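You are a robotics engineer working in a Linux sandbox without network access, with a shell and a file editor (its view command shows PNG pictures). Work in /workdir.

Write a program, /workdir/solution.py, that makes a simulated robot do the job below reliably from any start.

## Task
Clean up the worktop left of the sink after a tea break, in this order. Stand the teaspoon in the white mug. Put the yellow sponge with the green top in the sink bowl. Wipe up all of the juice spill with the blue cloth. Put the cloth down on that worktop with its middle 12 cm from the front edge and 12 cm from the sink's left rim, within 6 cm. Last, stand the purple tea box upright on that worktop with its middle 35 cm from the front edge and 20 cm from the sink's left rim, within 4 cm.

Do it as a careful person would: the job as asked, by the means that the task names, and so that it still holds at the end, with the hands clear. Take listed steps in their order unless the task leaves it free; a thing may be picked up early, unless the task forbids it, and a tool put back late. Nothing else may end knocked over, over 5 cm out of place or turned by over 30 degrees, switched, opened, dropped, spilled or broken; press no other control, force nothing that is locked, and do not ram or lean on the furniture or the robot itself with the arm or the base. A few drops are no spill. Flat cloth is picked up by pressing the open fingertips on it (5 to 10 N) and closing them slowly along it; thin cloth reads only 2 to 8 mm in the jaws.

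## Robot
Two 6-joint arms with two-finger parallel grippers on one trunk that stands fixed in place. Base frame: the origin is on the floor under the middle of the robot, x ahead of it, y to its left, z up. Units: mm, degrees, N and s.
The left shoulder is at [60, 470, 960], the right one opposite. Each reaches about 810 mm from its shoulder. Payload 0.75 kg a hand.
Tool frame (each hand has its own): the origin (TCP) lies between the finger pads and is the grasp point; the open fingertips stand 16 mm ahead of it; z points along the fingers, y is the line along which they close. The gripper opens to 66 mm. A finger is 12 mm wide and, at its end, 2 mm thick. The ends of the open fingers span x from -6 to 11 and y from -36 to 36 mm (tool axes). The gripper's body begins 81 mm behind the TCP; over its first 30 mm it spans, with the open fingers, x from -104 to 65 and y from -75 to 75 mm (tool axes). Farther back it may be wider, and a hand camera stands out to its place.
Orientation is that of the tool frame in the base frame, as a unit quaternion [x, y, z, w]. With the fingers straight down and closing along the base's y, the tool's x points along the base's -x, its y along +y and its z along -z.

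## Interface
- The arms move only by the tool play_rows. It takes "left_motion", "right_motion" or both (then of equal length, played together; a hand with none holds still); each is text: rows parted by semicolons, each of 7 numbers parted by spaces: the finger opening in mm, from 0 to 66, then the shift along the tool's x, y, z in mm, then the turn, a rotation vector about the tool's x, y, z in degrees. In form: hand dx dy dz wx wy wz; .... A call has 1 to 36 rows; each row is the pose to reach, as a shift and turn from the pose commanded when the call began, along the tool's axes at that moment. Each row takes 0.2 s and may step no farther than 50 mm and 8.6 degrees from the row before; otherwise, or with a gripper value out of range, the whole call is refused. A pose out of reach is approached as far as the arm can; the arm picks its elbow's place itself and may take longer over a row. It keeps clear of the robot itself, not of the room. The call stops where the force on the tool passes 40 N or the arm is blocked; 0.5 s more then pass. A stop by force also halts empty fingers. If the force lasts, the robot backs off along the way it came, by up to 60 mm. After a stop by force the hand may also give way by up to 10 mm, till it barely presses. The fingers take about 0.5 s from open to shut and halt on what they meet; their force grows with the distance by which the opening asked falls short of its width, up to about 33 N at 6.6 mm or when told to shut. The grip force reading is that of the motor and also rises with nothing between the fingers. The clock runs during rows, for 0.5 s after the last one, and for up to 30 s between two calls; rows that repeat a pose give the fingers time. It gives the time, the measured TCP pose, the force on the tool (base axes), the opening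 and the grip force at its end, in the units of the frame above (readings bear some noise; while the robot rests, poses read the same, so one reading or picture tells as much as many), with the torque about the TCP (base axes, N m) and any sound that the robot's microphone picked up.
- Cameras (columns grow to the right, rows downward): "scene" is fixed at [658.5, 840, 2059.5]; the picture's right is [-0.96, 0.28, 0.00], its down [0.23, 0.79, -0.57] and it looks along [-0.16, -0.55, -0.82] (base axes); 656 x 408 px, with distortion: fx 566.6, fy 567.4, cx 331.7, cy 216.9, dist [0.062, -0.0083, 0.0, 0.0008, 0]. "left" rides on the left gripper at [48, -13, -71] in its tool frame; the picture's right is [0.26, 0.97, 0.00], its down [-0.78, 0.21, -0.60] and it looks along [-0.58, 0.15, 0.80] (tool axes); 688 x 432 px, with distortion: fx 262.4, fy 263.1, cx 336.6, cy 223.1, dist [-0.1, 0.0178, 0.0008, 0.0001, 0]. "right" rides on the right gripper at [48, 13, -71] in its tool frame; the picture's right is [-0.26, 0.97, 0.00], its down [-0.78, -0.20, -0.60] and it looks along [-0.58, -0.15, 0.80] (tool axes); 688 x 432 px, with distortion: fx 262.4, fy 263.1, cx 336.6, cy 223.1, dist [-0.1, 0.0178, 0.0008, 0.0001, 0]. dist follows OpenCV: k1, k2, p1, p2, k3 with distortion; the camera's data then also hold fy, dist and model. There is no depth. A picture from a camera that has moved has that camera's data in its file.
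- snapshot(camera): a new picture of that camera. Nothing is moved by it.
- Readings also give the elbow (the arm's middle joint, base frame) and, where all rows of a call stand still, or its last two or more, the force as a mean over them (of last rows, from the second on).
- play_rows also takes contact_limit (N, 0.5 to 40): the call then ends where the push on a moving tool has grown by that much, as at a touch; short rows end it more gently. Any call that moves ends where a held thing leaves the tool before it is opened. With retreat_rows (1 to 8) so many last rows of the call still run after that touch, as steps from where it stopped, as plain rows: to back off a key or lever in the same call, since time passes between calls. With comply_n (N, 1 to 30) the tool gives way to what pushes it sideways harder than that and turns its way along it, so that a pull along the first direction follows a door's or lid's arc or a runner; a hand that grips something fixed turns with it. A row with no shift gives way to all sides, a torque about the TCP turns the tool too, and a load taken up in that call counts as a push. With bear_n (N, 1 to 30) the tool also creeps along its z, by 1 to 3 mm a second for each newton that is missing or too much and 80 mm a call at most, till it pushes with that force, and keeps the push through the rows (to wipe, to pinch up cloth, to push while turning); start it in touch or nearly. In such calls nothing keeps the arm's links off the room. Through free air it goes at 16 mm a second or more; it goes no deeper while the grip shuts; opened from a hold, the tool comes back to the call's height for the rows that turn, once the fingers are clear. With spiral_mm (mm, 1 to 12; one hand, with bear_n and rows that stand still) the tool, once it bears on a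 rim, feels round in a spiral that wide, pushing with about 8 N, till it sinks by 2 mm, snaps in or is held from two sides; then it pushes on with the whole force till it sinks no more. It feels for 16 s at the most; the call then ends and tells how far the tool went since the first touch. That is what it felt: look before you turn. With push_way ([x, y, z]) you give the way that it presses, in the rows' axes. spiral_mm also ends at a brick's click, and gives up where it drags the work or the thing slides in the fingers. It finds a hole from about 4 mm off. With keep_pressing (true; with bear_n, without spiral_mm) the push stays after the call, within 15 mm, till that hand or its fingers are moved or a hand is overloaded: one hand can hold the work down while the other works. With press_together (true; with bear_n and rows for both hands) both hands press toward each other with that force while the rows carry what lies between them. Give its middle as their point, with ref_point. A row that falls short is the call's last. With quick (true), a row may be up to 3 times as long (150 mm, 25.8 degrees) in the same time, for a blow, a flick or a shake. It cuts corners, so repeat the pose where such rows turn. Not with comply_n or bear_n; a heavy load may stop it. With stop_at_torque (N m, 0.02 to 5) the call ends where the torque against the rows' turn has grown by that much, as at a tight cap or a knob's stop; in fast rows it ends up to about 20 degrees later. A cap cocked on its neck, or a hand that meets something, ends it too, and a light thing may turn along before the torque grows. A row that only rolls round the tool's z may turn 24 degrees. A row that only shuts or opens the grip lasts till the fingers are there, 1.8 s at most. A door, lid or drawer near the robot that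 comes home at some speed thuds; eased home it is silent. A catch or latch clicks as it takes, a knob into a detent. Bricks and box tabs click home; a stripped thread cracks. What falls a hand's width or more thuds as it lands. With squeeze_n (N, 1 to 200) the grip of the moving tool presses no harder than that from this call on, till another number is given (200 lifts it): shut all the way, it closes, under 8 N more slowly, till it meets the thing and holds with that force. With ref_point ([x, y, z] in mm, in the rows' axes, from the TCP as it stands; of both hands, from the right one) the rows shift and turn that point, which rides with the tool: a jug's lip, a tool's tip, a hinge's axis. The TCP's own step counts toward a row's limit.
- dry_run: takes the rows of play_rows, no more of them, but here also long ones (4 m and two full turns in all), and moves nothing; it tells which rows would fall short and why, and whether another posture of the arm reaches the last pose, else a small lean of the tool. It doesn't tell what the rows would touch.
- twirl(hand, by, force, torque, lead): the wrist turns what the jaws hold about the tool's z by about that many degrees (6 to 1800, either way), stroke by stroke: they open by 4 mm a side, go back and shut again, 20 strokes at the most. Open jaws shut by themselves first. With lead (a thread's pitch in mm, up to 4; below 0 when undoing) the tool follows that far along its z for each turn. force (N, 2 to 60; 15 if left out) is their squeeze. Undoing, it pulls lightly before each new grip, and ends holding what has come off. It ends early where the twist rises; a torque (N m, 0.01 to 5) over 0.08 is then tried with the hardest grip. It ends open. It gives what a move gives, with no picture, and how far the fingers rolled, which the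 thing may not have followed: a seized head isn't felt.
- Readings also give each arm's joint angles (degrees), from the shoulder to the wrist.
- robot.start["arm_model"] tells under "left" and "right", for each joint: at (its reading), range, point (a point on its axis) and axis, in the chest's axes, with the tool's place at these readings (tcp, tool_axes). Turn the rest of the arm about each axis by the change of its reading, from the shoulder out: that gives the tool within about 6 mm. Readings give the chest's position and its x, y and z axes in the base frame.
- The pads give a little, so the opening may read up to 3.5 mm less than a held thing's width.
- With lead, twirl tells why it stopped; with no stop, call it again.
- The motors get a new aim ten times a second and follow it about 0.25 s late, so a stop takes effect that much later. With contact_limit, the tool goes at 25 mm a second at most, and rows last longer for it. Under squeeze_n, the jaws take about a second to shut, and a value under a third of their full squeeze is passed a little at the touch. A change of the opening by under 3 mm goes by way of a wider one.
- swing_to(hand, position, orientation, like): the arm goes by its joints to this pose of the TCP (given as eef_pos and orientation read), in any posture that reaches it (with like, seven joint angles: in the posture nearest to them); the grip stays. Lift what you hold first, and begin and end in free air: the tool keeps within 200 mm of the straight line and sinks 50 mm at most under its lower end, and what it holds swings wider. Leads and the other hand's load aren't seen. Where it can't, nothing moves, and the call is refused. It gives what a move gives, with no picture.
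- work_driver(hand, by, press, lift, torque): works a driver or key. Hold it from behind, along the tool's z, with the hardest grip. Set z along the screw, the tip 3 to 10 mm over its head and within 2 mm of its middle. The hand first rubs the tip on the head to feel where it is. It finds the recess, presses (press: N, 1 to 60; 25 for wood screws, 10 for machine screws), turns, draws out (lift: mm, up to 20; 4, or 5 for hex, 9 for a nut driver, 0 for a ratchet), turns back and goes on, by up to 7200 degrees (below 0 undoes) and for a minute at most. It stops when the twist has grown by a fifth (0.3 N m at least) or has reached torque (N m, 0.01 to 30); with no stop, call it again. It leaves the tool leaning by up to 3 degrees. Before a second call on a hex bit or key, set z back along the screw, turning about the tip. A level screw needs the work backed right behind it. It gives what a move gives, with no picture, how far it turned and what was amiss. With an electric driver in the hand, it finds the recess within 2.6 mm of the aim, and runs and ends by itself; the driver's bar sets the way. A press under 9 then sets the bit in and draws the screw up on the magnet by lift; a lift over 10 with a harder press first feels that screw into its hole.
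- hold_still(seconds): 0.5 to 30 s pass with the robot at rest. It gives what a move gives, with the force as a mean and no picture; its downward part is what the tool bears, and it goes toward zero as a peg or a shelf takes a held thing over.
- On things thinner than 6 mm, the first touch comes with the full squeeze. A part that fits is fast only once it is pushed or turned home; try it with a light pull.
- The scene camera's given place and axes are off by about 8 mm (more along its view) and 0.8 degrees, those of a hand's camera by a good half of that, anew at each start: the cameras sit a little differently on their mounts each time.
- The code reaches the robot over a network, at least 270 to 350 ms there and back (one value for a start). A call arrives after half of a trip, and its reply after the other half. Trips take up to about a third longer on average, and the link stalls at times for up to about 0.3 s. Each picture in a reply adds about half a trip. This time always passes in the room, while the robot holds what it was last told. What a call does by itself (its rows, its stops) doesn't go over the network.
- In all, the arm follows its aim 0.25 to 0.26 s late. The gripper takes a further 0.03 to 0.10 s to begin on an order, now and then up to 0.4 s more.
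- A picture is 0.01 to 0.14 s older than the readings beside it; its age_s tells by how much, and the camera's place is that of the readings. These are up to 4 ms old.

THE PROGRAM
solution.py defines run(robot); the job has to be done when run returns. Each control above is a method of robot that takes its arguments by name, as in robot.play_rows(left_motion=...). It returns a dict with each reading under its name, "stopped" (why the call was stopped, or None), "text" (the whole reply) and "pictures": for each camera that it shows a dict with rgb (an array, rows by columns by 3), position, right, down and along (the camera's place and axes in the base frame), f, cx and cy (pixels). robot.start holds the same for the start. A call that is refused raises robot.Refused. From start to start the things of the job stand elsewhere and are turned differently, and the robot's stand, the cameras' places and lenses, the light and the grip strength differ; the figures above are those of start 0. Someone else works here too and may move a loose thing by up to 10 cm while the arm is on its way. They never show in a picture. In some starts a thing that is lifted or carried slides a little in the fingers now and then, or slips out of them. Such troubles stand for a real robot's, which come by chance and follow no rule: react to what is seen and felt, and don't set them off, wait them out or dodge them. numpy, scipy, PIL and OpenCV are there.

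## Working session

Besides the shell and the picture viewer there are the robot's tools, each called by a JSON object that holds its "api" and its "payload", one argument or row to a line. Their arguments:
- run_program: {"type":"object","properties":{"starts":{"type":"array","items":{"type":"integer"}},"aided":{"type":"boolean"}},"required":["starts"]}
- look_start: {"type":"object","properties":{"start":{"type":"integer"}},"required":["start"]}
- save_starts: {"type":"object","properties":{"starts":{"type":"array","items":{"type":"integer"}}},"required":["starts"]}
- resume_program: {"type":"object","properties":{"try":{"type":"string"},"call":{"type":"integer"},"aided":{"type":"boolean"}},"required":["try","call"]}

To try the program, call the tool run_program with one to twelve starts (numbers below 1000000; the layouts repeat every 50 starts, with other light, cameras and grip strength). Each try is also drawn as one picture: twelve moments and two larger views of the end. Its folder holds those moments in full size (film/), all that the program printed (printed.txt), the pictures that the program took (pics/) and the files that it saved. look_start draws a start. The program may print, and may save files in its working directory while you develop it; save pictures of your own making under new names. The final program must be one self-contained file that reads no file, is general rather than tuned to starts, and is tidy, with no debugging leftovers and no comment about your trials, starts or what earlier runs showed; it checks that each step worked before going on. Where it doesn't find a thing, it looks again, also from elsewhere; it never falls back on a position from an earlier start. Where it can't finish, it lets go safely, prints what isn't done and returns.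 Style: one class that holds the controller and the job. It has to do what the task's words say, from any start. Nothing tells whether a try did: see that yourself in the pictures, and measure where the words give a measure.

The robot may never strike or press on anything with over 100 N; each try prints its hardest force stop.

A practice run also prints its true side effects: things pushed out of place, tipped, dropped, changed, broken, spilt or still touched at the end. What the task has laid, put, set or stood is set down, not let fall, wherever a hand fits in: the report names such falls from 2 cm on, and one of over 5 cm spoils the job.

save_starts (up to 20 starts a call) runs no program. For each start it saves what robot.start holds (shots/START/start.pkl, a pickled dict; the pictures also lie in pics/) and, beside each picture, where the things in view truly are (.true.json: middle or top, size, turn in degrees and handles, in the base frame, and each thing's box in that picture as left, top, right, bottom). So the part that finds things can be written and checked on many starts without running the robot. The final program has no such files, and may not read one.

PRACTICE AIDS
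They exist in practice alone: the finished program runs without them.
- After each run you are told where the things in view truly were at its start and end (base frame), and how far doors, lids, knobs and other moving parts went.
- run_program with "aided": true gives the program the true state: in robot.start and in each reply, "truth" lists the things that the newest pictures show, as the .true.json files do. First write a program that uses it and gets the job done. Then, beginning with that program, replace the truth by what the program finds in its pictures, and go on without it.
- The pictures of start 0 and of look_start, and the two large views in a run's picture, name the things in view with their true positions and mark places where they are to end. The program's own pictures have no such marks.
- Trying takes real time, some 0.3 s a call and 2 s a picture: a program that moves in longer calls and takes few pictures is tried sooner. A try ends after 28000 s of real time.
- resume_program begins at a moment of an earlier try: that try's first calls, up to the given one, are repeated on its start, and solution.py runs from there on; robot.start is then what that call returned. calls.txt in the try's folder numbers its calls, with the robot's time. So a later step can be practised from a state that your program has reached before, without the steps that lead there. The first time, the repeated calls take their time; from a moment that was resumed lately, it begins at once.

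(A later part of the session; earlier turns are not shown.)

{"api": "run_program", "payload": {
  "starts": [0,6,55,63,67],
  "aided": true
}}

```text
start 0: the program ran to its end; ended at 264 s after 166 calls; force stops 0; side effects: none; picture: runs/020_start0/film.png
truly, at the start (base frame, mm): teaspoon middle [510.0, 293.0, 857.0], turned -106.0 degrees; mug white top [532.0, 424.0, 857.0], turned 177.0 degrees; sponge middle [367.0, 27.0, 866.0]; sink bowl top [676.0, -267.0, 712.0], turned -90.0 degrees; blue cloth middle [394.0, -153.0, 856.0], its own corners [[345.0, -40.0, 851.0], [347.0, -58.0, 860.0], [361.0, -43.0, 857.0], [359.0, -48.0, 855.0]], 27% lying open; tea box middle [386.0, 227.0, 889.0], turned 94.0 degrees; mug middle [514.0, 425.0, 897.0], turned 177.0 degrees
truly, at the end (base frame, mm): teaspoon middle [510.0, 293.0, 857.0], turned -106.0 degrees; mug white top [532.0, 424.0, 857.0], turned 177.0 degrees; sponge middle [367.0, 27.0, 866.0]; sink bowl top [676.0, -267.0, 712.0], turned -90.0 degrees; blue cloth middle [394.0, -153.0, 856.0], its own corners [[345.0, -40.0, 851.0], [347.0, -58.0, 860.0], [361.0, -43.0, 857.0], [359.0, -48.0, 855.0]], 27% lying open; tea box middle [426.0, 277.0, 889.0], turned -118.0 degrees; mug middle [514.0, 425.0, 897.0], turned 177.0 degrees
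lat 1.6/2 2.4/2 2.0/1 2.0/1 1.6/2 calls 22 tilt 1 dz 29 59.6
lat 1.8/0 2.4/0 1.9/0 2.6/1 24.1/0 calls 31 tilt 1 dz 29 59.8
lat 0.9/0 2.0/1 1.5/0 2.0/1 2.5/0 calls 21 tilt 1 dz 29 59.5

start 6: the program ran to its end; ended at 245 s after 164 calls; force stops 0; side effects: none; picture: runs/020_start6/film.png
truly, at the start (base frame, mm): teaspoon middle [514.0, 185.0, 857.0], turned -101.0 degrees; mug white top [483.0, 420.0, 857.0], turned 169.0 degrees; sponge middle [326.0, 87.0, 866.0]; sink bowl top [626.0, -267.0, 712.0], turned -90.0 degrees; blue cloth middle [344.0, -153.0, 856.0], its own corners [[295.0, -40.0, 851.0], [297.0, -58.0, 860.0], [311.0, -43.0, 857.0], [309.0, -48.0, 855.0]], 27% lying open; left worktop top [638.0, 580.0, 850.0], turned -90.0 degrees; tea box middle [319.0, 216.0, 889.0], turned -78.0 degrees; mug middle [465.0, 423.0, 897.0], turned 169.0 degrees
truly, at the end (base frame, mm): teaspoon middle [514.0, 185.0, 857.0], turned -101.0 degrees; mug white top [483.0, 420.0, 857.0], turned 169.0 degrees; sponge middle [326.0, 87.0, 866.0]; sink bowl top [626.0, -267.0, 712.0], turned -90.0 degrees; blue cloth middle [344.0, -153.0, 856.0], its own corners [[295.0, -40.0, 851.0], [297.0, -58.0, 860.0], [311.0, -43.0, 857.0], [309.0, -48.0, 855.0]], 27% lying open; left worktop top [638.0, 580.0, 850.0], turned -90.0 degrees; tea box middle [341.0, 214.0, 889.0], turned -72.0 degrees; mug middle [465.0, 423.0, 897.0], turned 169.0 degrees
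truly, parts that move: tap spout turns from 0 (shut) to 100 (open) degrees: 0 at the start, 0 to 0 on the way, 0 at the end
lat -0.5/-2 1.2/0 0.4/-1 0.2/-1 0.2/-2 calls 21 tilt 1 dz 29 59.8
lat 1.1/-1 1.1/0 0.2/-1 0.5/-0 -0.5/-1 calls 29 tilt 0 dz 43 59.7
lat -1.8/-0 -0.3/0 -0.9/-0 -0.9/-0 -0.9/-0 calls 30 tilt 1 dz 34 59.7

start 55: the program ran to its end; ended at 304 s after 183 calls; force stops 0; side effects: none; picture: runs/020_start55/film.png
truly, at the start (base frame, mm): teaspoon middle [498.0, 224.0, 857.0], turned 158.0 degrees; sponge middle [352.0, -32.0, 866.0]; sink bowl top [625.0, -317.0, 712.0], turned -90.0 degrees; blue cloth middle [344.0, -203.0, 856.0], its own corners [[295.0, -90.0, 851.0], [297.0, -108.0, 860.0], [311.0, -93.0, 857.0], [309.0, -98.0, 855.0]], 27% lying open; left worktop top [638.0, 530.0, 850.0], turned -90.0 degrees; tea box middle [332.0, 153.0, 889.0], turned 111.0 degrees; mug middle [429.0, 351.0, 897.0], turned 88.0 degrees
truly, at the end (base frame, mm): teaspoon middle [498.0, 224.0, 857.0], turned 158.0 degrees; sponge middle [352.0, -32.0, 866.0]; sink bowl top [625.0, -317.0, 712.0], turned -90.0 degrees; blue cloth middle [344.0, -203.0, 856.0], its own corners [[295.0, -90.0, 851.0], [297.0, -108.0, 860.0], [311.0, -93.0, 857.0], [309.0, -98.0, 855.0]], 27% lying open; left worktop top [638.0, 530.0, 850.0], turned -90.0 degrees; tea box middle [346.0, 146.0, 889.0], turned 146.0 degrees; mug middle [429.0, 351.0, 897.0], turned 88.0 degrees
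lat -0.3/0 0.1/-0 0.1/-1 -0.4/-0 -0.6/0 calls 22 tilt 2 dz 29 59.7
the left arm was stopped: stopped in row 5 (left hand): the held thing left the tool; the commanded pose is now the measured one
lat 1.0/-0 1.5/-0 1.1/-1 1.5/-0 0.5/-0 calls 22 tilt 1 dz 28 59.6

start 63: the program ran to its end; ended at 263 s after 164 calls; force stops 0; side effects: none; picture: runs/020_start63/film.png
truly, at the start (base frame, mm): teaspoon middle [472.0, 171.0, 857.0], turned -111.0 degrees; sponge middle [420.0, -20.0, 866.0]; sink bowl top [625.0, -317.0, 712.0], turned -90.0 degrees; blue cloth middle [344.0, -203.0, 856.0], its own corners [[295.0, -90.0, 851.0], [297.0, -108.0, 860.0], [311.0, -93.0, 857.0], [309.0, -98.0, 855.0]], 27% lying open; left worktop top [638.0, 530.0, 850.0], turned -90.0 degrees; tea box middle [336.0, 181.0, 889.0], turned -106.0 degrees; mug middle [534.0, 349.0, 897.0], turned -66.0 degrees
truly, at the end (base frame, mm): teaspoon middle [472.0, 171.0, 857.0], turned -111.0 degrees; sponge middle [420.0, -20.0, 866.0]; sink bowl top [625.0, -317.0, 712.0], turned -90.0 degrees; blue cloth middle [344.0, -203.0, 856.0], its own corners [[295.0, -90.0, 851.0], [297.0, -108.0, 860.0], [311.0, -93.0, 857.0], [309.0, -98.0, 855.0]], 27% lying open; left worktop top [638.0, 530.0, 850.0], turned -90.0 degrees; tea box middle [434.0, 225.0, 889.0], turned -123.0 degrees; mug middle [534.0, 349.0, 897.0], turned -66.0 degrees
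lat -0.7/-0 0.4/0 0.7/-1 0.4/0 -75.8/-0 calls 29 tilt 0 dz 28 59.8
lat -0.8/0 -1.5/0 -1.8/-0 -1.6/0 -1.6/0 calls 22 tilt 3 dz 32 59.8
lat 1.8/-0 0.2/0 -0.2/-0 0.2/0 0.2/-0 calls 22 tilt 0 dz 29 60.1

start 67: the program ran to its end; ended at 275 s after 162 calls; force stops 0; side effects: none; picture: runs/020_start67/film.png
truly, at the start (base frame, mm): teaspoon middle [468.0, 104.0, 857.0], turned -173.0 degrees; mug white top [451.0, 408.0, 857.0], turned 168.0 degrees; sponge middle [389.0, -10.0, 866.0]; sink bowl top [626.0, -317.0, 712.0], turned -90.0 degrees; blue cloth middle [344.0, -203.0, 856.0], its own corners [[295.0, -90.0, 851.0], [297.0, -108.0, 860.0], [311.0, -93.0, 857.0], [309.0, -98.0, 855.0]], 27% lying open; left worktop top [638.0, 530.0, 850.0], turned -90.0 degrees; tea box middle [329.0, 147.0, 889.0], turned -109.0 degrees; mug middle [433.0, 412.0, 897.0], turned 168.0 degrees
truly, at the end (base frame, mm): teaspoon middle [468.0, 104.0, 857.0], turned -173.0 degrees; mug white top [451.0, 408.0, 857.0], turned 168.0 degrees; sponge middle [389.0, -10.0, 866.0]; sink bowl top [626.0, -317.0, 712.0], turned -90.0 degrees; blue cloth middle [344.0, -203.0, 856.0], its own corners [[295.0, -90.0, 851.0], [297.0, -108.0, 860.0], [311.0, -93.0, 857.0], [309.0, -98.0, 855.0]], 27% lying open; tea box middle [347.0, 154.0, 889.0], turned 56.0 degrees; mug middle [433.0, 412.0, 897.0], turned 168.0 degrees
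lat -0.1/0 -0.0/1 0.0/0 -0.0/1 -0.0/0 calls 22 tilt 1 dz 27 64.4
lat -1.4/1 -0.4/1 -0.4/0 -0.5/1 -0.8/1 calls 22 tilt 1 dz 29 59.7
lat -0.6/1 -0.4/0 -0.7/-1 -0.8/0 -0.7/1 calls 22 tilt 1 dz 29 59.6
```

```bash
cd /workdir && wc -l core.py && sed -n 1,420p core.py
```

```text
1278 core.py
"""Clears the worktop after a tea break: spoon, sponge, spill, cloth, tea box."""
from collections import namedtuple
from itertools import product

import cv2
import numpy as np
from scipy import ndimage
from scipy.optimize import least_squares
from scipy.spatial import ConvexHull
from scipy.spatial.transform import Rotation

# Where things are to end: mm from the front edge and from the sink's left rim.
CLOTH_GOAL, BOX_GOAL = (120, 120), (350, 200)
ATTEMPTS = 5

HANDS = ("left", "right")
OTHER = {"left": "right", "right": "left"}
JOINTS = [0, 1, 3, 4, 5, 6]
UP = np.array([0.0, 0.0, 1.0])
# Degrees by which the joints trail their command: against their motion, and under the arm's weight.
FRICTION = np.array([0.11, 0.45, 0.34, 0.12, 0.18, 0.17])
SAG = np.array([0.0, 0.05, 0.4, 0.0, 0.0, 0.0])
SHOULDER_FRICTION_PER_MM, SHOULDER_SAG_PER_MM = 0.00102, 0.00247
# The straighter the elbow (degrees), the more of the joints' friction reads as a force on the tool.
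LEAST_ELBOW, EASY_ELBOW = 39.0, 52.0
# Likely errors of an arm: six joints (degrees), camera place (mm), camera axes (degrees), shoulder place (mm).
OFFSET_SPREAD = [1.5, 0.4, 0.5, 3, 3, 3, 5, 5, 6, 0.4, 0.4, 0.4, 3, 3, 2]
# Straight edges of the outline of an open finger, in the tool frame.
FINGER_EDGES = np.array([[[14.5, 48.3, -15], [8.9, 37.3, 12]],
                         [[5.5, 33.0, 15.7], [1.0, 33.0, 15.7]],
                         [[-2.7, 33.3, 12], [-12.4, 36.0, -15]]])
# Views of the first look round: x, y, z, heading of the hand, outward lean, sideways lean.
SURVEY = {
    "left": [(330, 330, 1140, 10, 0, 0), (330, 150, 1140, -10, 5, 0), (420, 110, 1080, -70, 5, 12),
             (480, 300, 1130, -100, 5, -5), (400, 420, 1080, -50, -8, 10), (520, 260, 1100, -20, 20, -10),
             (470, 160, 1105, 50, 12, 0), (420, 260, 1070, 100, -5, 10), (380, 200, 1150, 25, 10, -12)],
    "right": [(310, -330, 1140, 0, 0, 0), (420, -200, 1090, -70, 0, 10), (330, -130, 1130, -15, 5, -10),
              (400, -20, 1090, 20, 20, 8), (460, -160, 1115, 90, 12, 0), (380, -120, 1060, 130, -5, -10),
              (350, -250, 1120, 55, 10, 10)],
}
PARK = {"left": (270, 480, 1130), "right": (270, -420, 1130)}

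# What a pixel shows. GREY is the warm grey of china, steel and tea bags; BARE is the bluish worktop.
HIDDEN, BARE, GREY, BROWN, JUICE, YELLOW, GREEN, BLUE, PURPLE = range(9)
# Corners of a shut finger's cross-sections from its tip to its root, in the tool frame.
FINGER = np.array([[[x, y, z] for x in span for y in (0, thick)] for z, span, thick in
                   ((16.5, (-3, 10), 3), (-15, (-13, 15), 16), (-45, (-23, 23), 30), (-75, (-30, 30), 40))], float)
FINGERTIP = np.array([3.0, 0.0, 16.0])
CELL = 4.0
GRID = np.dstack([*np.mgrid[180:900:CELL, -520:760:CELL], np.zeros((180, 320))])


def slab(length, width, height, corner=1.0, ahead=0.0):
    """Points round a level rectangle with round corners."""
    around = np.radians(np.arange(11.25, 360, 22.5))
    ways = np.c_[np.cos(around), np.sin(around)]
    flat = np.sign(ways) * [length / 2 - corner, width / 2 - corner] + corner * ways + [ahead, 0]
    flat = np.concatenate([np.linspace(a, b, int(np.linalg.norm(b - a) / 20) + 1, endpoint=False)
                           for a, b in zip(flat, np.roll(flat, -1, 0))])
    return np.c_[flat, np.full(len(flat), height)]


def solid(*slabs):
    return np.concatenate([slab(*sizes) for sizes in slabs])


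# Each thing as layers: the colours of a layer, and the convex pieces whose outline has these colours.
THINGS = {
    "tea box": [([GREY, BROWN, JUICE, PURPLE], [solid((136, 64, 0), (136, 64, 35), (139, 56, 77))]),
                ([GREY, BROWN, JUICE], [solid((137, 54, 77))])],
    "mug": [([GREY, BROWN], [solid((74, 74, 3, 37), (78, 78, 40, 39), (78, 78, 94, 39)),
                             solid((26, 12, 82, 4, 50), (36, 12, 73, 4, 54)),
                             solid((10, 12, 73, 4, 67), (10, 12, 52, 4, 73), (10, 12, 36, 4, 68)),
                             solid((10, 12, 36, 4, 68), (14, 12, 12, 4, 42))])],
    "sponge": [([GREEN, YELLOW], [solid((92, 62, 2, 5), (92, 62, 30, 5))])],
    "spoon": [([GREY, BROWN], [solid((47, 8, 8, 4), (32, 28, 7, 14)),
                               solid((45, 7, 7, 3, -90), (45, 7, 8, 3, -90)),
                               solid((47, 4, 8, 2, -44), (47, 4, 9, 2, -44))])],
}
# What shows of a spoon that stands in the mug, from the mug's foot.
SPOON_HANDLE = [([GREY, BROWN], [solid((4, 6, 100, 2, 37), (4, 7, 127, 2, 49))])]
SPONGE_ON_ITS_SIDE = [([GREEN, YELLOW], [solid((92, 30, 2, 5), (92, 30, 64, 5))])]
# The rail, the camera bar and the wrist of a hand, in the tool frame.
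HAND = solid((64, 150, -81, 8), (64, 150, -115, 8), (169, 70, -81, 8, -20), (169, 70, -125, 8, -20),
             (8, 60, -58, 3, 61), (20, 60, -70, 3, 57), (80, 80, -160, 40), (80, 80, -200, 40), (80, 80, -235, 40))
# The plate and the post on which an arm stands, from its shoulder.
STAND = [solid((400, 1000, -120, 1, -60), (400, 1000, -70, 1, -60)), solid((200, 200, -70, 100), (130, 130, 45, 65))]
# How each thing is gripped: the opening on the way to it, how far over the grip the fingers are clear of it,
# the squeeze, and the least width that it reads.
Grip = namedtuple("Grip", "opening hover squeeze least")
GRIPS = {"spoon": Grip(28.0, 20, 200, 0.7), "sponge": Grip(66.0, 35, 4, 15.0), "cloth": Grip(66.0, 20, 200, 1.2),
         "tea box": Grip(66.0, 38, 18, 54.0)}
# The room that the handle of a spoon in the mug may take.
SPOON_IN_MUG = solid((78, 78, 94, 39), (120, 120, 130, 60), (90, 90, 142, 45))


class Mishap(Exception):
    """A step went otherwise than planned."""


class TeaBreakCleaner:
    """The controller of both arms, the perception and the job."""

    def __init__(self, robot):
        self.robot = robot
        self.state = robot.start
        self.model, self.mount, self.offset, self.opening, self.fingers = {}, {}, {}, {}, {}
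        self.aim, self.way, self.attitudes = {}, {}, {}
        self.views, self.cast, self.places, self.load = [], {}, {}, {}
        self.cloth = self.spill = self.soiled = self.corner = self.worktop = self.sink = None
        self.shapes, self.wanted = dict(THINGS, handle=SPOON_HANDLE), list(THINGS)
        self.walls, self.attempt = [], 0
        self.top = 850.0
        chest, axes = np.array(self.state["chest position"]), np.array(self.state["chest axes"])
        for hand in HANDS:
            given = self.state["arm_model"][hand]
            axis = np.array(given["axis"])[JOINTS] @ axes
            self.model[hand] = dict(
                at=np.array(given["at"])[JOINTS], range=np.array(given["range"])[JOINTS],
                point=np.array(given["point"])[JOINTS] @ axes + chest,
                axis=axis / np.linalg.norm(axis, axis=1, keepdims=True),
                tcp=np.array(given["tcp"]) @ axes + chest, tool=self.frame(np.array(given["tool_axes"]) @ axes))
            self.model[hand]["upright"] = self.chain(hand, np.zeros(6))
            place, turn = self.read_pose(hand)
            picture = self.state["pictures"][hand]
            self.mount[hand] = (turn.T @ (picture["position"] - place), turn.T @ self.camera_axes(picture))
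            self.offset[hand] = np.zeros(15)
            self.opening[hand] = 66.0
            self.aim[hand], self.way[hand], self.attitudes[hand] = self.motors(hand), np.zeros(6), turn

    # ------------------------------------------------------------------ geometry

    @staticmethod
    def turn(vector):
        """Rotation matrices of rotation vectors in degrees."""
        return Rotation.from_rotvec(vector, degrees=True).as_matrix()

    @staticmethod
    def turn_vector(matrix):
        return Rotation.from_matrix(matrix).as_rotvec(degrees=True)

    @staticmethod
    def frame(axes):
        """The rotation matrix nearest to three rounded axes."""
        u, _, vt = np.linalg.svd(np.array(axes, float).T)
        return u @ vt

    def camera_axes(self, picture):
        return self.frame([picture["right"], picture["down"], picture["along"]])

    @staticmethod
    def heading(degrees):
        return np.array([np.cos(np.radians(degrees)), np.sin(np.radians(degrees)), 0.0])

    @staticmethod
    def angle(vector):
        return np.degrees(np.arctan2(vector[1], vector[0]))

    def bearing(self, hand, place):
        """Direction from the shoulder to a place, seen from above."""
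        return self.angle(np.asarray(place[:2]) - self.model[hand]["point"][0, :2])

    def attitude(self, heading, lean=0.0, toward=None):
        """Fingers down with the camera facing `heading`, then leant so that they point `toward`."""
        toward = heading if toward is None else toward
        return self.turn(lean * self.heading(toward - 90)) @ self.turn(heading * UP) @ np.diag([-1.0, 1.0, -1.0])

    # ---------------------------------------------------------------- kinematics

    def chain(self, hand, joints):
        """Tool place and axes, joint axes and joint points for joint angles (..., 6)."""
        model = self.model[hand]
        change = np.asarray(joints) - model["at"]
        turns = self.turn((change[..., None] * model["axis"]).reshape(-1, 3)).reshape(change.shape + (3, 3))
        total = np.broadcast_to(np.eye(3), change.shape[:-1] + (3, 3))
        place, axes, points = np.zeros(change.shape[:-1] + (3,)), [], []
        for j, link in enumerate(np.diff(model["point"], axis=0, prepend=0)):
            place = place + total @ link
            points.append(place)
            axes.append(total @ model["axis"][j])
            total = total @ turns[..., j, :, :]
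        place = place + total @ (model["tcp"] - model["point"][-1])
        return place, total @ model["tool"], np.stack(axes, -2), np.stack(points, -2)

    def solve(self, hand, place, turn):
        """The elbow-up joint angles for a tool pose; the arm is stretched toward one that lies too far."""
        tcp, _, axes, (_, shoulder, elbow, _, wrist, _) = self.model[hand]["upright"]
        upper, fore, tool = np.linalg.norm([elbow - shoulder, wrist - elbow, tcp - wrist], axis=1)
        x, y, z = place - tool * turn[:, 2] - shoulder
        bend = np.arccos(min((x * x + y * y + z * z - upper ** 2 - fore ** 2) / (2 * upper * fore), 1))
        lift = np.arctan2(np.hypot(x, y), z) - np.arctan2(fore * np.sin(bend), upper + fore * np.cos(bend))
        swing, kink = np.arctan2(y, x), np.arcsin((elbow - shoulder)[0] / upper)
        rest = Rotation.from_euler("ZY", [swing, lift + bend]).as_matrix().T @ turn
        joints = [swing, lift - kink, bend + kink, np.arctan2(rest[1, 2], rest[0, 2]),
                  np.arccos(min(rest[2, 2], 1)), np.arctan2(rest[2, 1], -rest[2, 0])]
        return np.degrees(joints) * axes.sum(1).round()

    def posture(self, hand, place, turn, near=None, elbow=LEAST_ELBOW):
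        """Motor angles that truly put the tool at a pose, with the wrist as in `near`; None if there are none."""
        joints = self.solve(hand, place - self.offset[hand][12:], turn)
        both = np.array([joints, joints * [1, 1, 1, 1, -1, 1] + [0, 0, 0, 180, 0, 180]]) - self.offset[hand][:6]
        both = (both + 180) % 360 - 180
        motors = both[int(abs(joints[3]) > 130) if near is None else np.abs(both - near)[:, 3].argmin()]
        low, high = self.model[hand]["range"].T
        inside = np.all(motors > low + 3) and np.all(motors < high - 3) and motors[2] > elbow
        return motors if inside and (near is None or np.abs(motors - near).max() < 180) else None

    def read_pose(self, hand):
        turn = Rotation.from_quat(self.state[hand + "_orientation"]).as_matrix()
        return np.array(self.state[hand + "_eef_pos"]), turn

    def motors(self, hand, pose=None):
        """Motor angles, made finer by the read tool pose."""
        joints = np.array(self.state[hand + "_joint angles"])[JOINTS]
        place, turn = pose or self.read_pose(hand)
        for _ in range(2):
            now, now_turn, axes, points = self.chain(hand, joints)
            error = np.r_[place - now, 200 * np.radians(self.turn_vector(turn @ now_turn.T))]
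            slopes = np.c_[np.cross(axes, now - points), 200 * axes]
            joints = joints + np.degrees(np.linalg.solve(slopes @ slopes.T + 100 * np.eye(6), slopes @ error))
        return joints

    def pose(self, hand):
        """Where the tool truly is."""
        place, turn = self.chain(hand, self.motors(hand) + self.offset[hand][:6])[:2]
        return place + self.offset[hand][12:], turn

    # -------------------------------------------------------------------- motion

    def command(self, hand, joints, way):
        """The tool pose to ask for, so that joints which turn `way` come to rest at these angles."""
        reach = np.linalg.norm((self.chain(hand, joints)[0] - self.model[hand]["point"][0])[:2])
        friction, sag = FRICTION.copy(), SAG.copy()
        friction[1] += SHOULDER_FRICTION_PER_MM * reach
        sag[1] += SHOULDER_SAG_PER_MM * reach
        return joints + way * friction - sag

    def play(self, hand, path, rest=0, **options):
        """Runs the motors through a list of angles, a row each."""
        anchor, way = self.aim[hand], self.way[hand]
        stages = [(anchor, way)]
        for joints in path:
            moved = np.abs(joints - anchor) > 0.06
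            new_way, anchor = np.where(moved, np.sign(joints - anchor), way), np.where(moved, joints, anchor)
            if np.any(new_way[1:3] != way[1:3]):
                stages.append((stages[-1][0], new_way))
            way = new_way
            stages.append((joints, way))
        stages += stages[-1:] * rest
        stops = 0
        while len(stages) > 1:
            places, turns = self.chain(hand, np.array([self.command(hand, *stage) for stage in stages[:37]]))[:2]
            rows = np.c_[(places - places[0]) @ turns[0], self.turn_vector(turns[0].T @ turns)][1:]
            rows = rows[np.cumsum(np.linalg.norm(rows[:, 3:], axis=1) > 160) == 0]
            text = "; ".join(" ".join(f"{value:.2f}" for value in (self.opening[hand], *row)) for row in rows)
            self.state = self.robot.play_rows(**{hand + "_motion": text}, **options)
            stop = self.state["stopped"]
            place, turn = self.read_pose(hand)
            reached = np.argmin(np.linalg.norm(places - place, axis=1) + 200 * np.linalg.norm(turns - turn, axis=(1, 2)))
            if stop:
                stops, stages = stops + 1, [(self.motors(hand), np.zeros(6))] + stages[reached:]
            elif "out of reach" in self.state["text"]:
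                # Rows may fall short where the wrist passes through straight; the joints get past that.
                stages = stages[min(reached + 4, len(stages) - 1):]
                self.swing(hand, self.command(hand, *stages[0]))
            else:
                stages = stages[len(rows):]
            self.aim[hand], self.way[hand] = stages[0]
            # Fingers that sink into something soft, and the friction of a stretched arm, set off stops in vain.
            if stop and (stops > 2 or len(path) and not ("force" in stop and self.aim[hand][2] < EASY_ELBOW)):
                self.attitudes[hand] = self.pose(hand)[1]
                raise Mishap(f"the {hand} arm was stopped: {stop}")
            if hand in self.load and not self.holds(hand):
                self.attitudes[hand] = self.pose(hand)[1]
                raise Mishap(f"the {self.load[hand]['name']} has left the fingers")

    def swing(self, hand, motors):
        place, turn = self.chain(hand, motors)[:2]
        self.state = self.robot.swing_to(hand=hand, position=place.tolist(), like=np.insert(motors, 2, 0).tolist(),
                                         orientation=Rotation.from_matrix(turn).as_quat().tolist())

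    def route(self, hand, start, goal, step=35.0, bow=0.0):
        """Motor angles, `step` mm or 7 degrees apart, that take the tool along a line bowed to its left.

        A load whose tilt matters keeps it on the way, if it has about the same one at both ends.
        """
        share = np.linspace(0, 1, 40)[:, None]
        joints = start + share * (goal - start) + self.offset[hand][:6]
        places, turns = self.chain(hand, joints)[:2]
        span, ups = places[-1] - places[0], turns[:, 2]
        line = places[0] + share * span + bow * np.sin(np.pi * share) * self.heading(self.angle(span) + 90)
        if hand in self.load and self.load[hand]["name"] != "sponge" and ups[0] @ ups[-1] > 0.8:
            ups = ups[0] + share * (ups[-1] - ups[0])
        for _ in range(8):
            places, turns, axes, points = self.chain(hand, joints)
            errors = np.c_[line - places, 200 * np.cross((turns @ ups[..., None])[..., 0], UP)]
            slopes = np.dstack([np.cross(axes, places[:, None] - points), 200 * axes * [1, 1, 0]])
            change = np.linalg.solve(slopes @ slopes.transpose(0, 2, 1) + 900 * np.eye(6), slopes @ errors[..., None])
            joints = joints + np.degrees(change[..., 0])
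        swings = np.linalg.norm(self.turn_vector(turns[1:] @ turns[:-1].transpose(0, 2, 1)), axis=1)
        lengths = np.linalg.norm(np.diff(places, axis=0), axis=1)
        rows = np.r_[0, np.cumsum(np.max([lengths / step, swings / 7, np.abs(np.diff(joints[:, 3])) / 8], 0) + 1e-6)]
        marks = np.linspace(0, rows[-1], int(rows[-1]) + 2)[1:]
        return np.array([np.interp(marks, rows, angles) for angles in joints.T]).T - self.offset[hand][:6]

    def move(self, hand, place, turn=None, step=35.0, pressing=False, **options):
        """Takes the tool straight to a pose. A pressing tool goes on from where it was sent, not from where it is."""
        if not pressing:
            self.aim[hand] = self.motors(hand)
        turn = self.attitudes[hand] if turn is None else turn
        goal = self.posture(hand, place, turn, self.aim[hand], LEAST_ELBOW - 10)
        if goal is None:
            raise Mishap(f"the {hand} hand cannot reach {np.round(place)}")
        self.attitudes[hand] = turn
        self.play(hand, self.route(hand, self.aim[hand], goal, step), **options)

    def settle(self, hand, place):
        """Comes down to a place in two moves, so that the second mends what the soft joints leave of the first."""
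        for height in (6, 0):
            self.move(hand, place + height * UP, step=8, rest=1)

    def press(self, hand, place, lowest, lag=4.0):
        """Lowers the tool from the place that it was last sent to, till something holds it back by `lag` mm.

        Gives the place that it is sent to then, or None where it gets to the lowest height unhindered.
        """
        aim, least = np.array(place, float), np.inf
        while True:
            height = self.pose(hand)[0][2]
            least = min(least, height - aim[2])
            if height - aim[2] > least + lag:
                return aim
            if height < lowest + 1:
                return None
            aim[2] -= 3
            self.move(hand, aim, rest=1, pressing=True)

    def grip(self, hand, opening, rows=1, **options):
        """Sets the opening of the fingers with the arm at rest."""
        self.opening[hand] = opening
        self.play(hand, [], rest=rows, **options)

    def width(self, hand):
        return self.state[hand + "_gripper_width"]

    # ------------------------------------------------------------------ planning

    def body(self, hand, motors, opening=None, loaded=True):
        """Points on the hand, its load and the forearm, for a list of motor angles."""
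        places, turns, _, points = self.chain(hand, np.array(motors) + self.offset[hand][:6])
        half = (self.width(hand) if opening is None else opening) / 2
        finger = np.linspace(FINGER[:-1], FINGER[1:], 3).reshape(-1, 3) + [0, half, 0]
        own = [HAND, finger, finger * [1, -1, 1]]
        own += [self.load[hand]["points"]] if loaded and hand in self.load else []
        cloud = places[:, None] + np.concatenate(own) @ turns.transpose(0, 2, 1)
        forearm = np.linspace(points[:, 2], points[:, 4], 12) - 45 * UP
        return np.r_[cloud.reshape(-1, 3), forearm.reshape(-1, 3)] + self.offset[hand][12:]

    def obstacles(self, hand, but=None):
        """The bounding planes of each piece that a hand has to keep clear of."""
        pieces = self.pieces(but) + [piece + self.model[hand]["point"][1] for piece in STAND]
        if "mug" in self.places and "spoon" not in [*self.places, *(load["name"] for load in self.load.values())]:
            pieces += self.placed([SPOON_IN_MUG], self.places["mug"])
        other = self.body(OTHER[hand], [self.motors(OTHER[hand])])
        return ([np.unique(ConvexHull(piece).equations.round(3), axis=0) for piece in pieces]
                + [ConvexHull(other[::7]).equations - [0, 0, 0, 30]] + self.walls)

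    @staticmethod
    def clearance(points, obstacles):
        return min((points @ planes[:, :3].T + planes[:, 3]).max(1).min() for planes in obstacles)

    def lifted(self, hand, place, turn, height, near=None, elbow=EASY_ELBOW):
        """The place at a height over this one, drawn toward the shoulder as far as the arm needs."""
        for inward in range(0, 300, 6):
            above = np.r_[place[:2], max(height, place[2])] - inward * self.heading(self.bearing(hand, place))
            if self.posture(hand, above, turn, near, elbow) is not None:
                return above
        raise Mishap(f"the {hand} hand cannot get above {np.round(place)}")

    def raised(self, hand, motors, height):
        """The motor angles that take the tool up to a height from these."""
        place, turn = self.chain(hand, motors + self.offset[hand][:6])[:2]
        place = place + self.offset[hand][12:]
        elbow = np.interp(height - place[2], (20, 120), (min(motors[2] - 1, LEAST_ELBOW), EASY_ELBOW))
        return self.posture(hand, self.lifted(hand, place, turn, height, motors, elbow), turn, motors, elbow)

    def rise(self, hand, by, step=15.0):
        place, turn = self.pose(hand)[0], self.attitudes[hand]
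        self.move(hand, self.lifted(hand, place, turn, place[2] + by, self.motors(hand), LEAST_ELBOW - 2), turn, step)

    def travel(self, hand, place, turn, step=35.0, near=None):
        """Takes the tool to a pose, round the things on the way or as far over them as it has to be."""
        ends = self.motors(hand), self.posture(hand, place, turn, near)
        if ends[1] is None:
            raise Mishap(f"the {hand} hand cannot reach {np.round(place)}")
        obstacles, (low, high) = self.obstacles(hand), self.model[hand]["range"].T
        levels, best, most = (self.pose(hand)[0][2], place[2]), None, -np.inf
        first, last = (min(self.clearance(self.body(hand, [end]), obstacles) - 3, 12) for end in ends)
        heights = np.arange(min(levels), max(self.top + 280, *levels) + 1, 20)
        for height, bow in product(heights, (0, 50, -50) if hand in self.load else (0,)):
            tops = [self.raised(hand, end, height) for end in ends]
            legs = [(self.route(hand, ends[0], tops[0], step), first)] if height > levels[0] else []
            legs.append((self.route(hand, *tops, step, bow), 15))
            legs += [(self.route(hand, tops[1], ends[1], step), last)] if height > levels[1] else []
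            path = np.concatenate([leg for leg, _ in legs])
            margin = min(*(self.clearance(self.body(hand, leg), obstacles) - room for leg, room in legs),
                         5 * np.minimum(path - low, high - path).min(),
                         2 * (path[:, 2].min() - min(ends[0][2], ends[1][2], tops[0][2], tops[1][2], EASY_ELBOW) + 3))
            if margin > most:
                best, most = path, margin
            if margin > 0:
                break
        self.aim[hand], self.attitudes[hand] = ends[0], turn
        self.play(hand, best, rest=1)

    def park(self, hand):
        if np.linalg.norm(self.pose(hand)[0] - PARK[hand]) > 40:
            self.travel(hand, np.array(PARK[hand]), self.attitude(0), step=40)

    def choose(self, hand, options, obstacles, room=15.0, **form):
```

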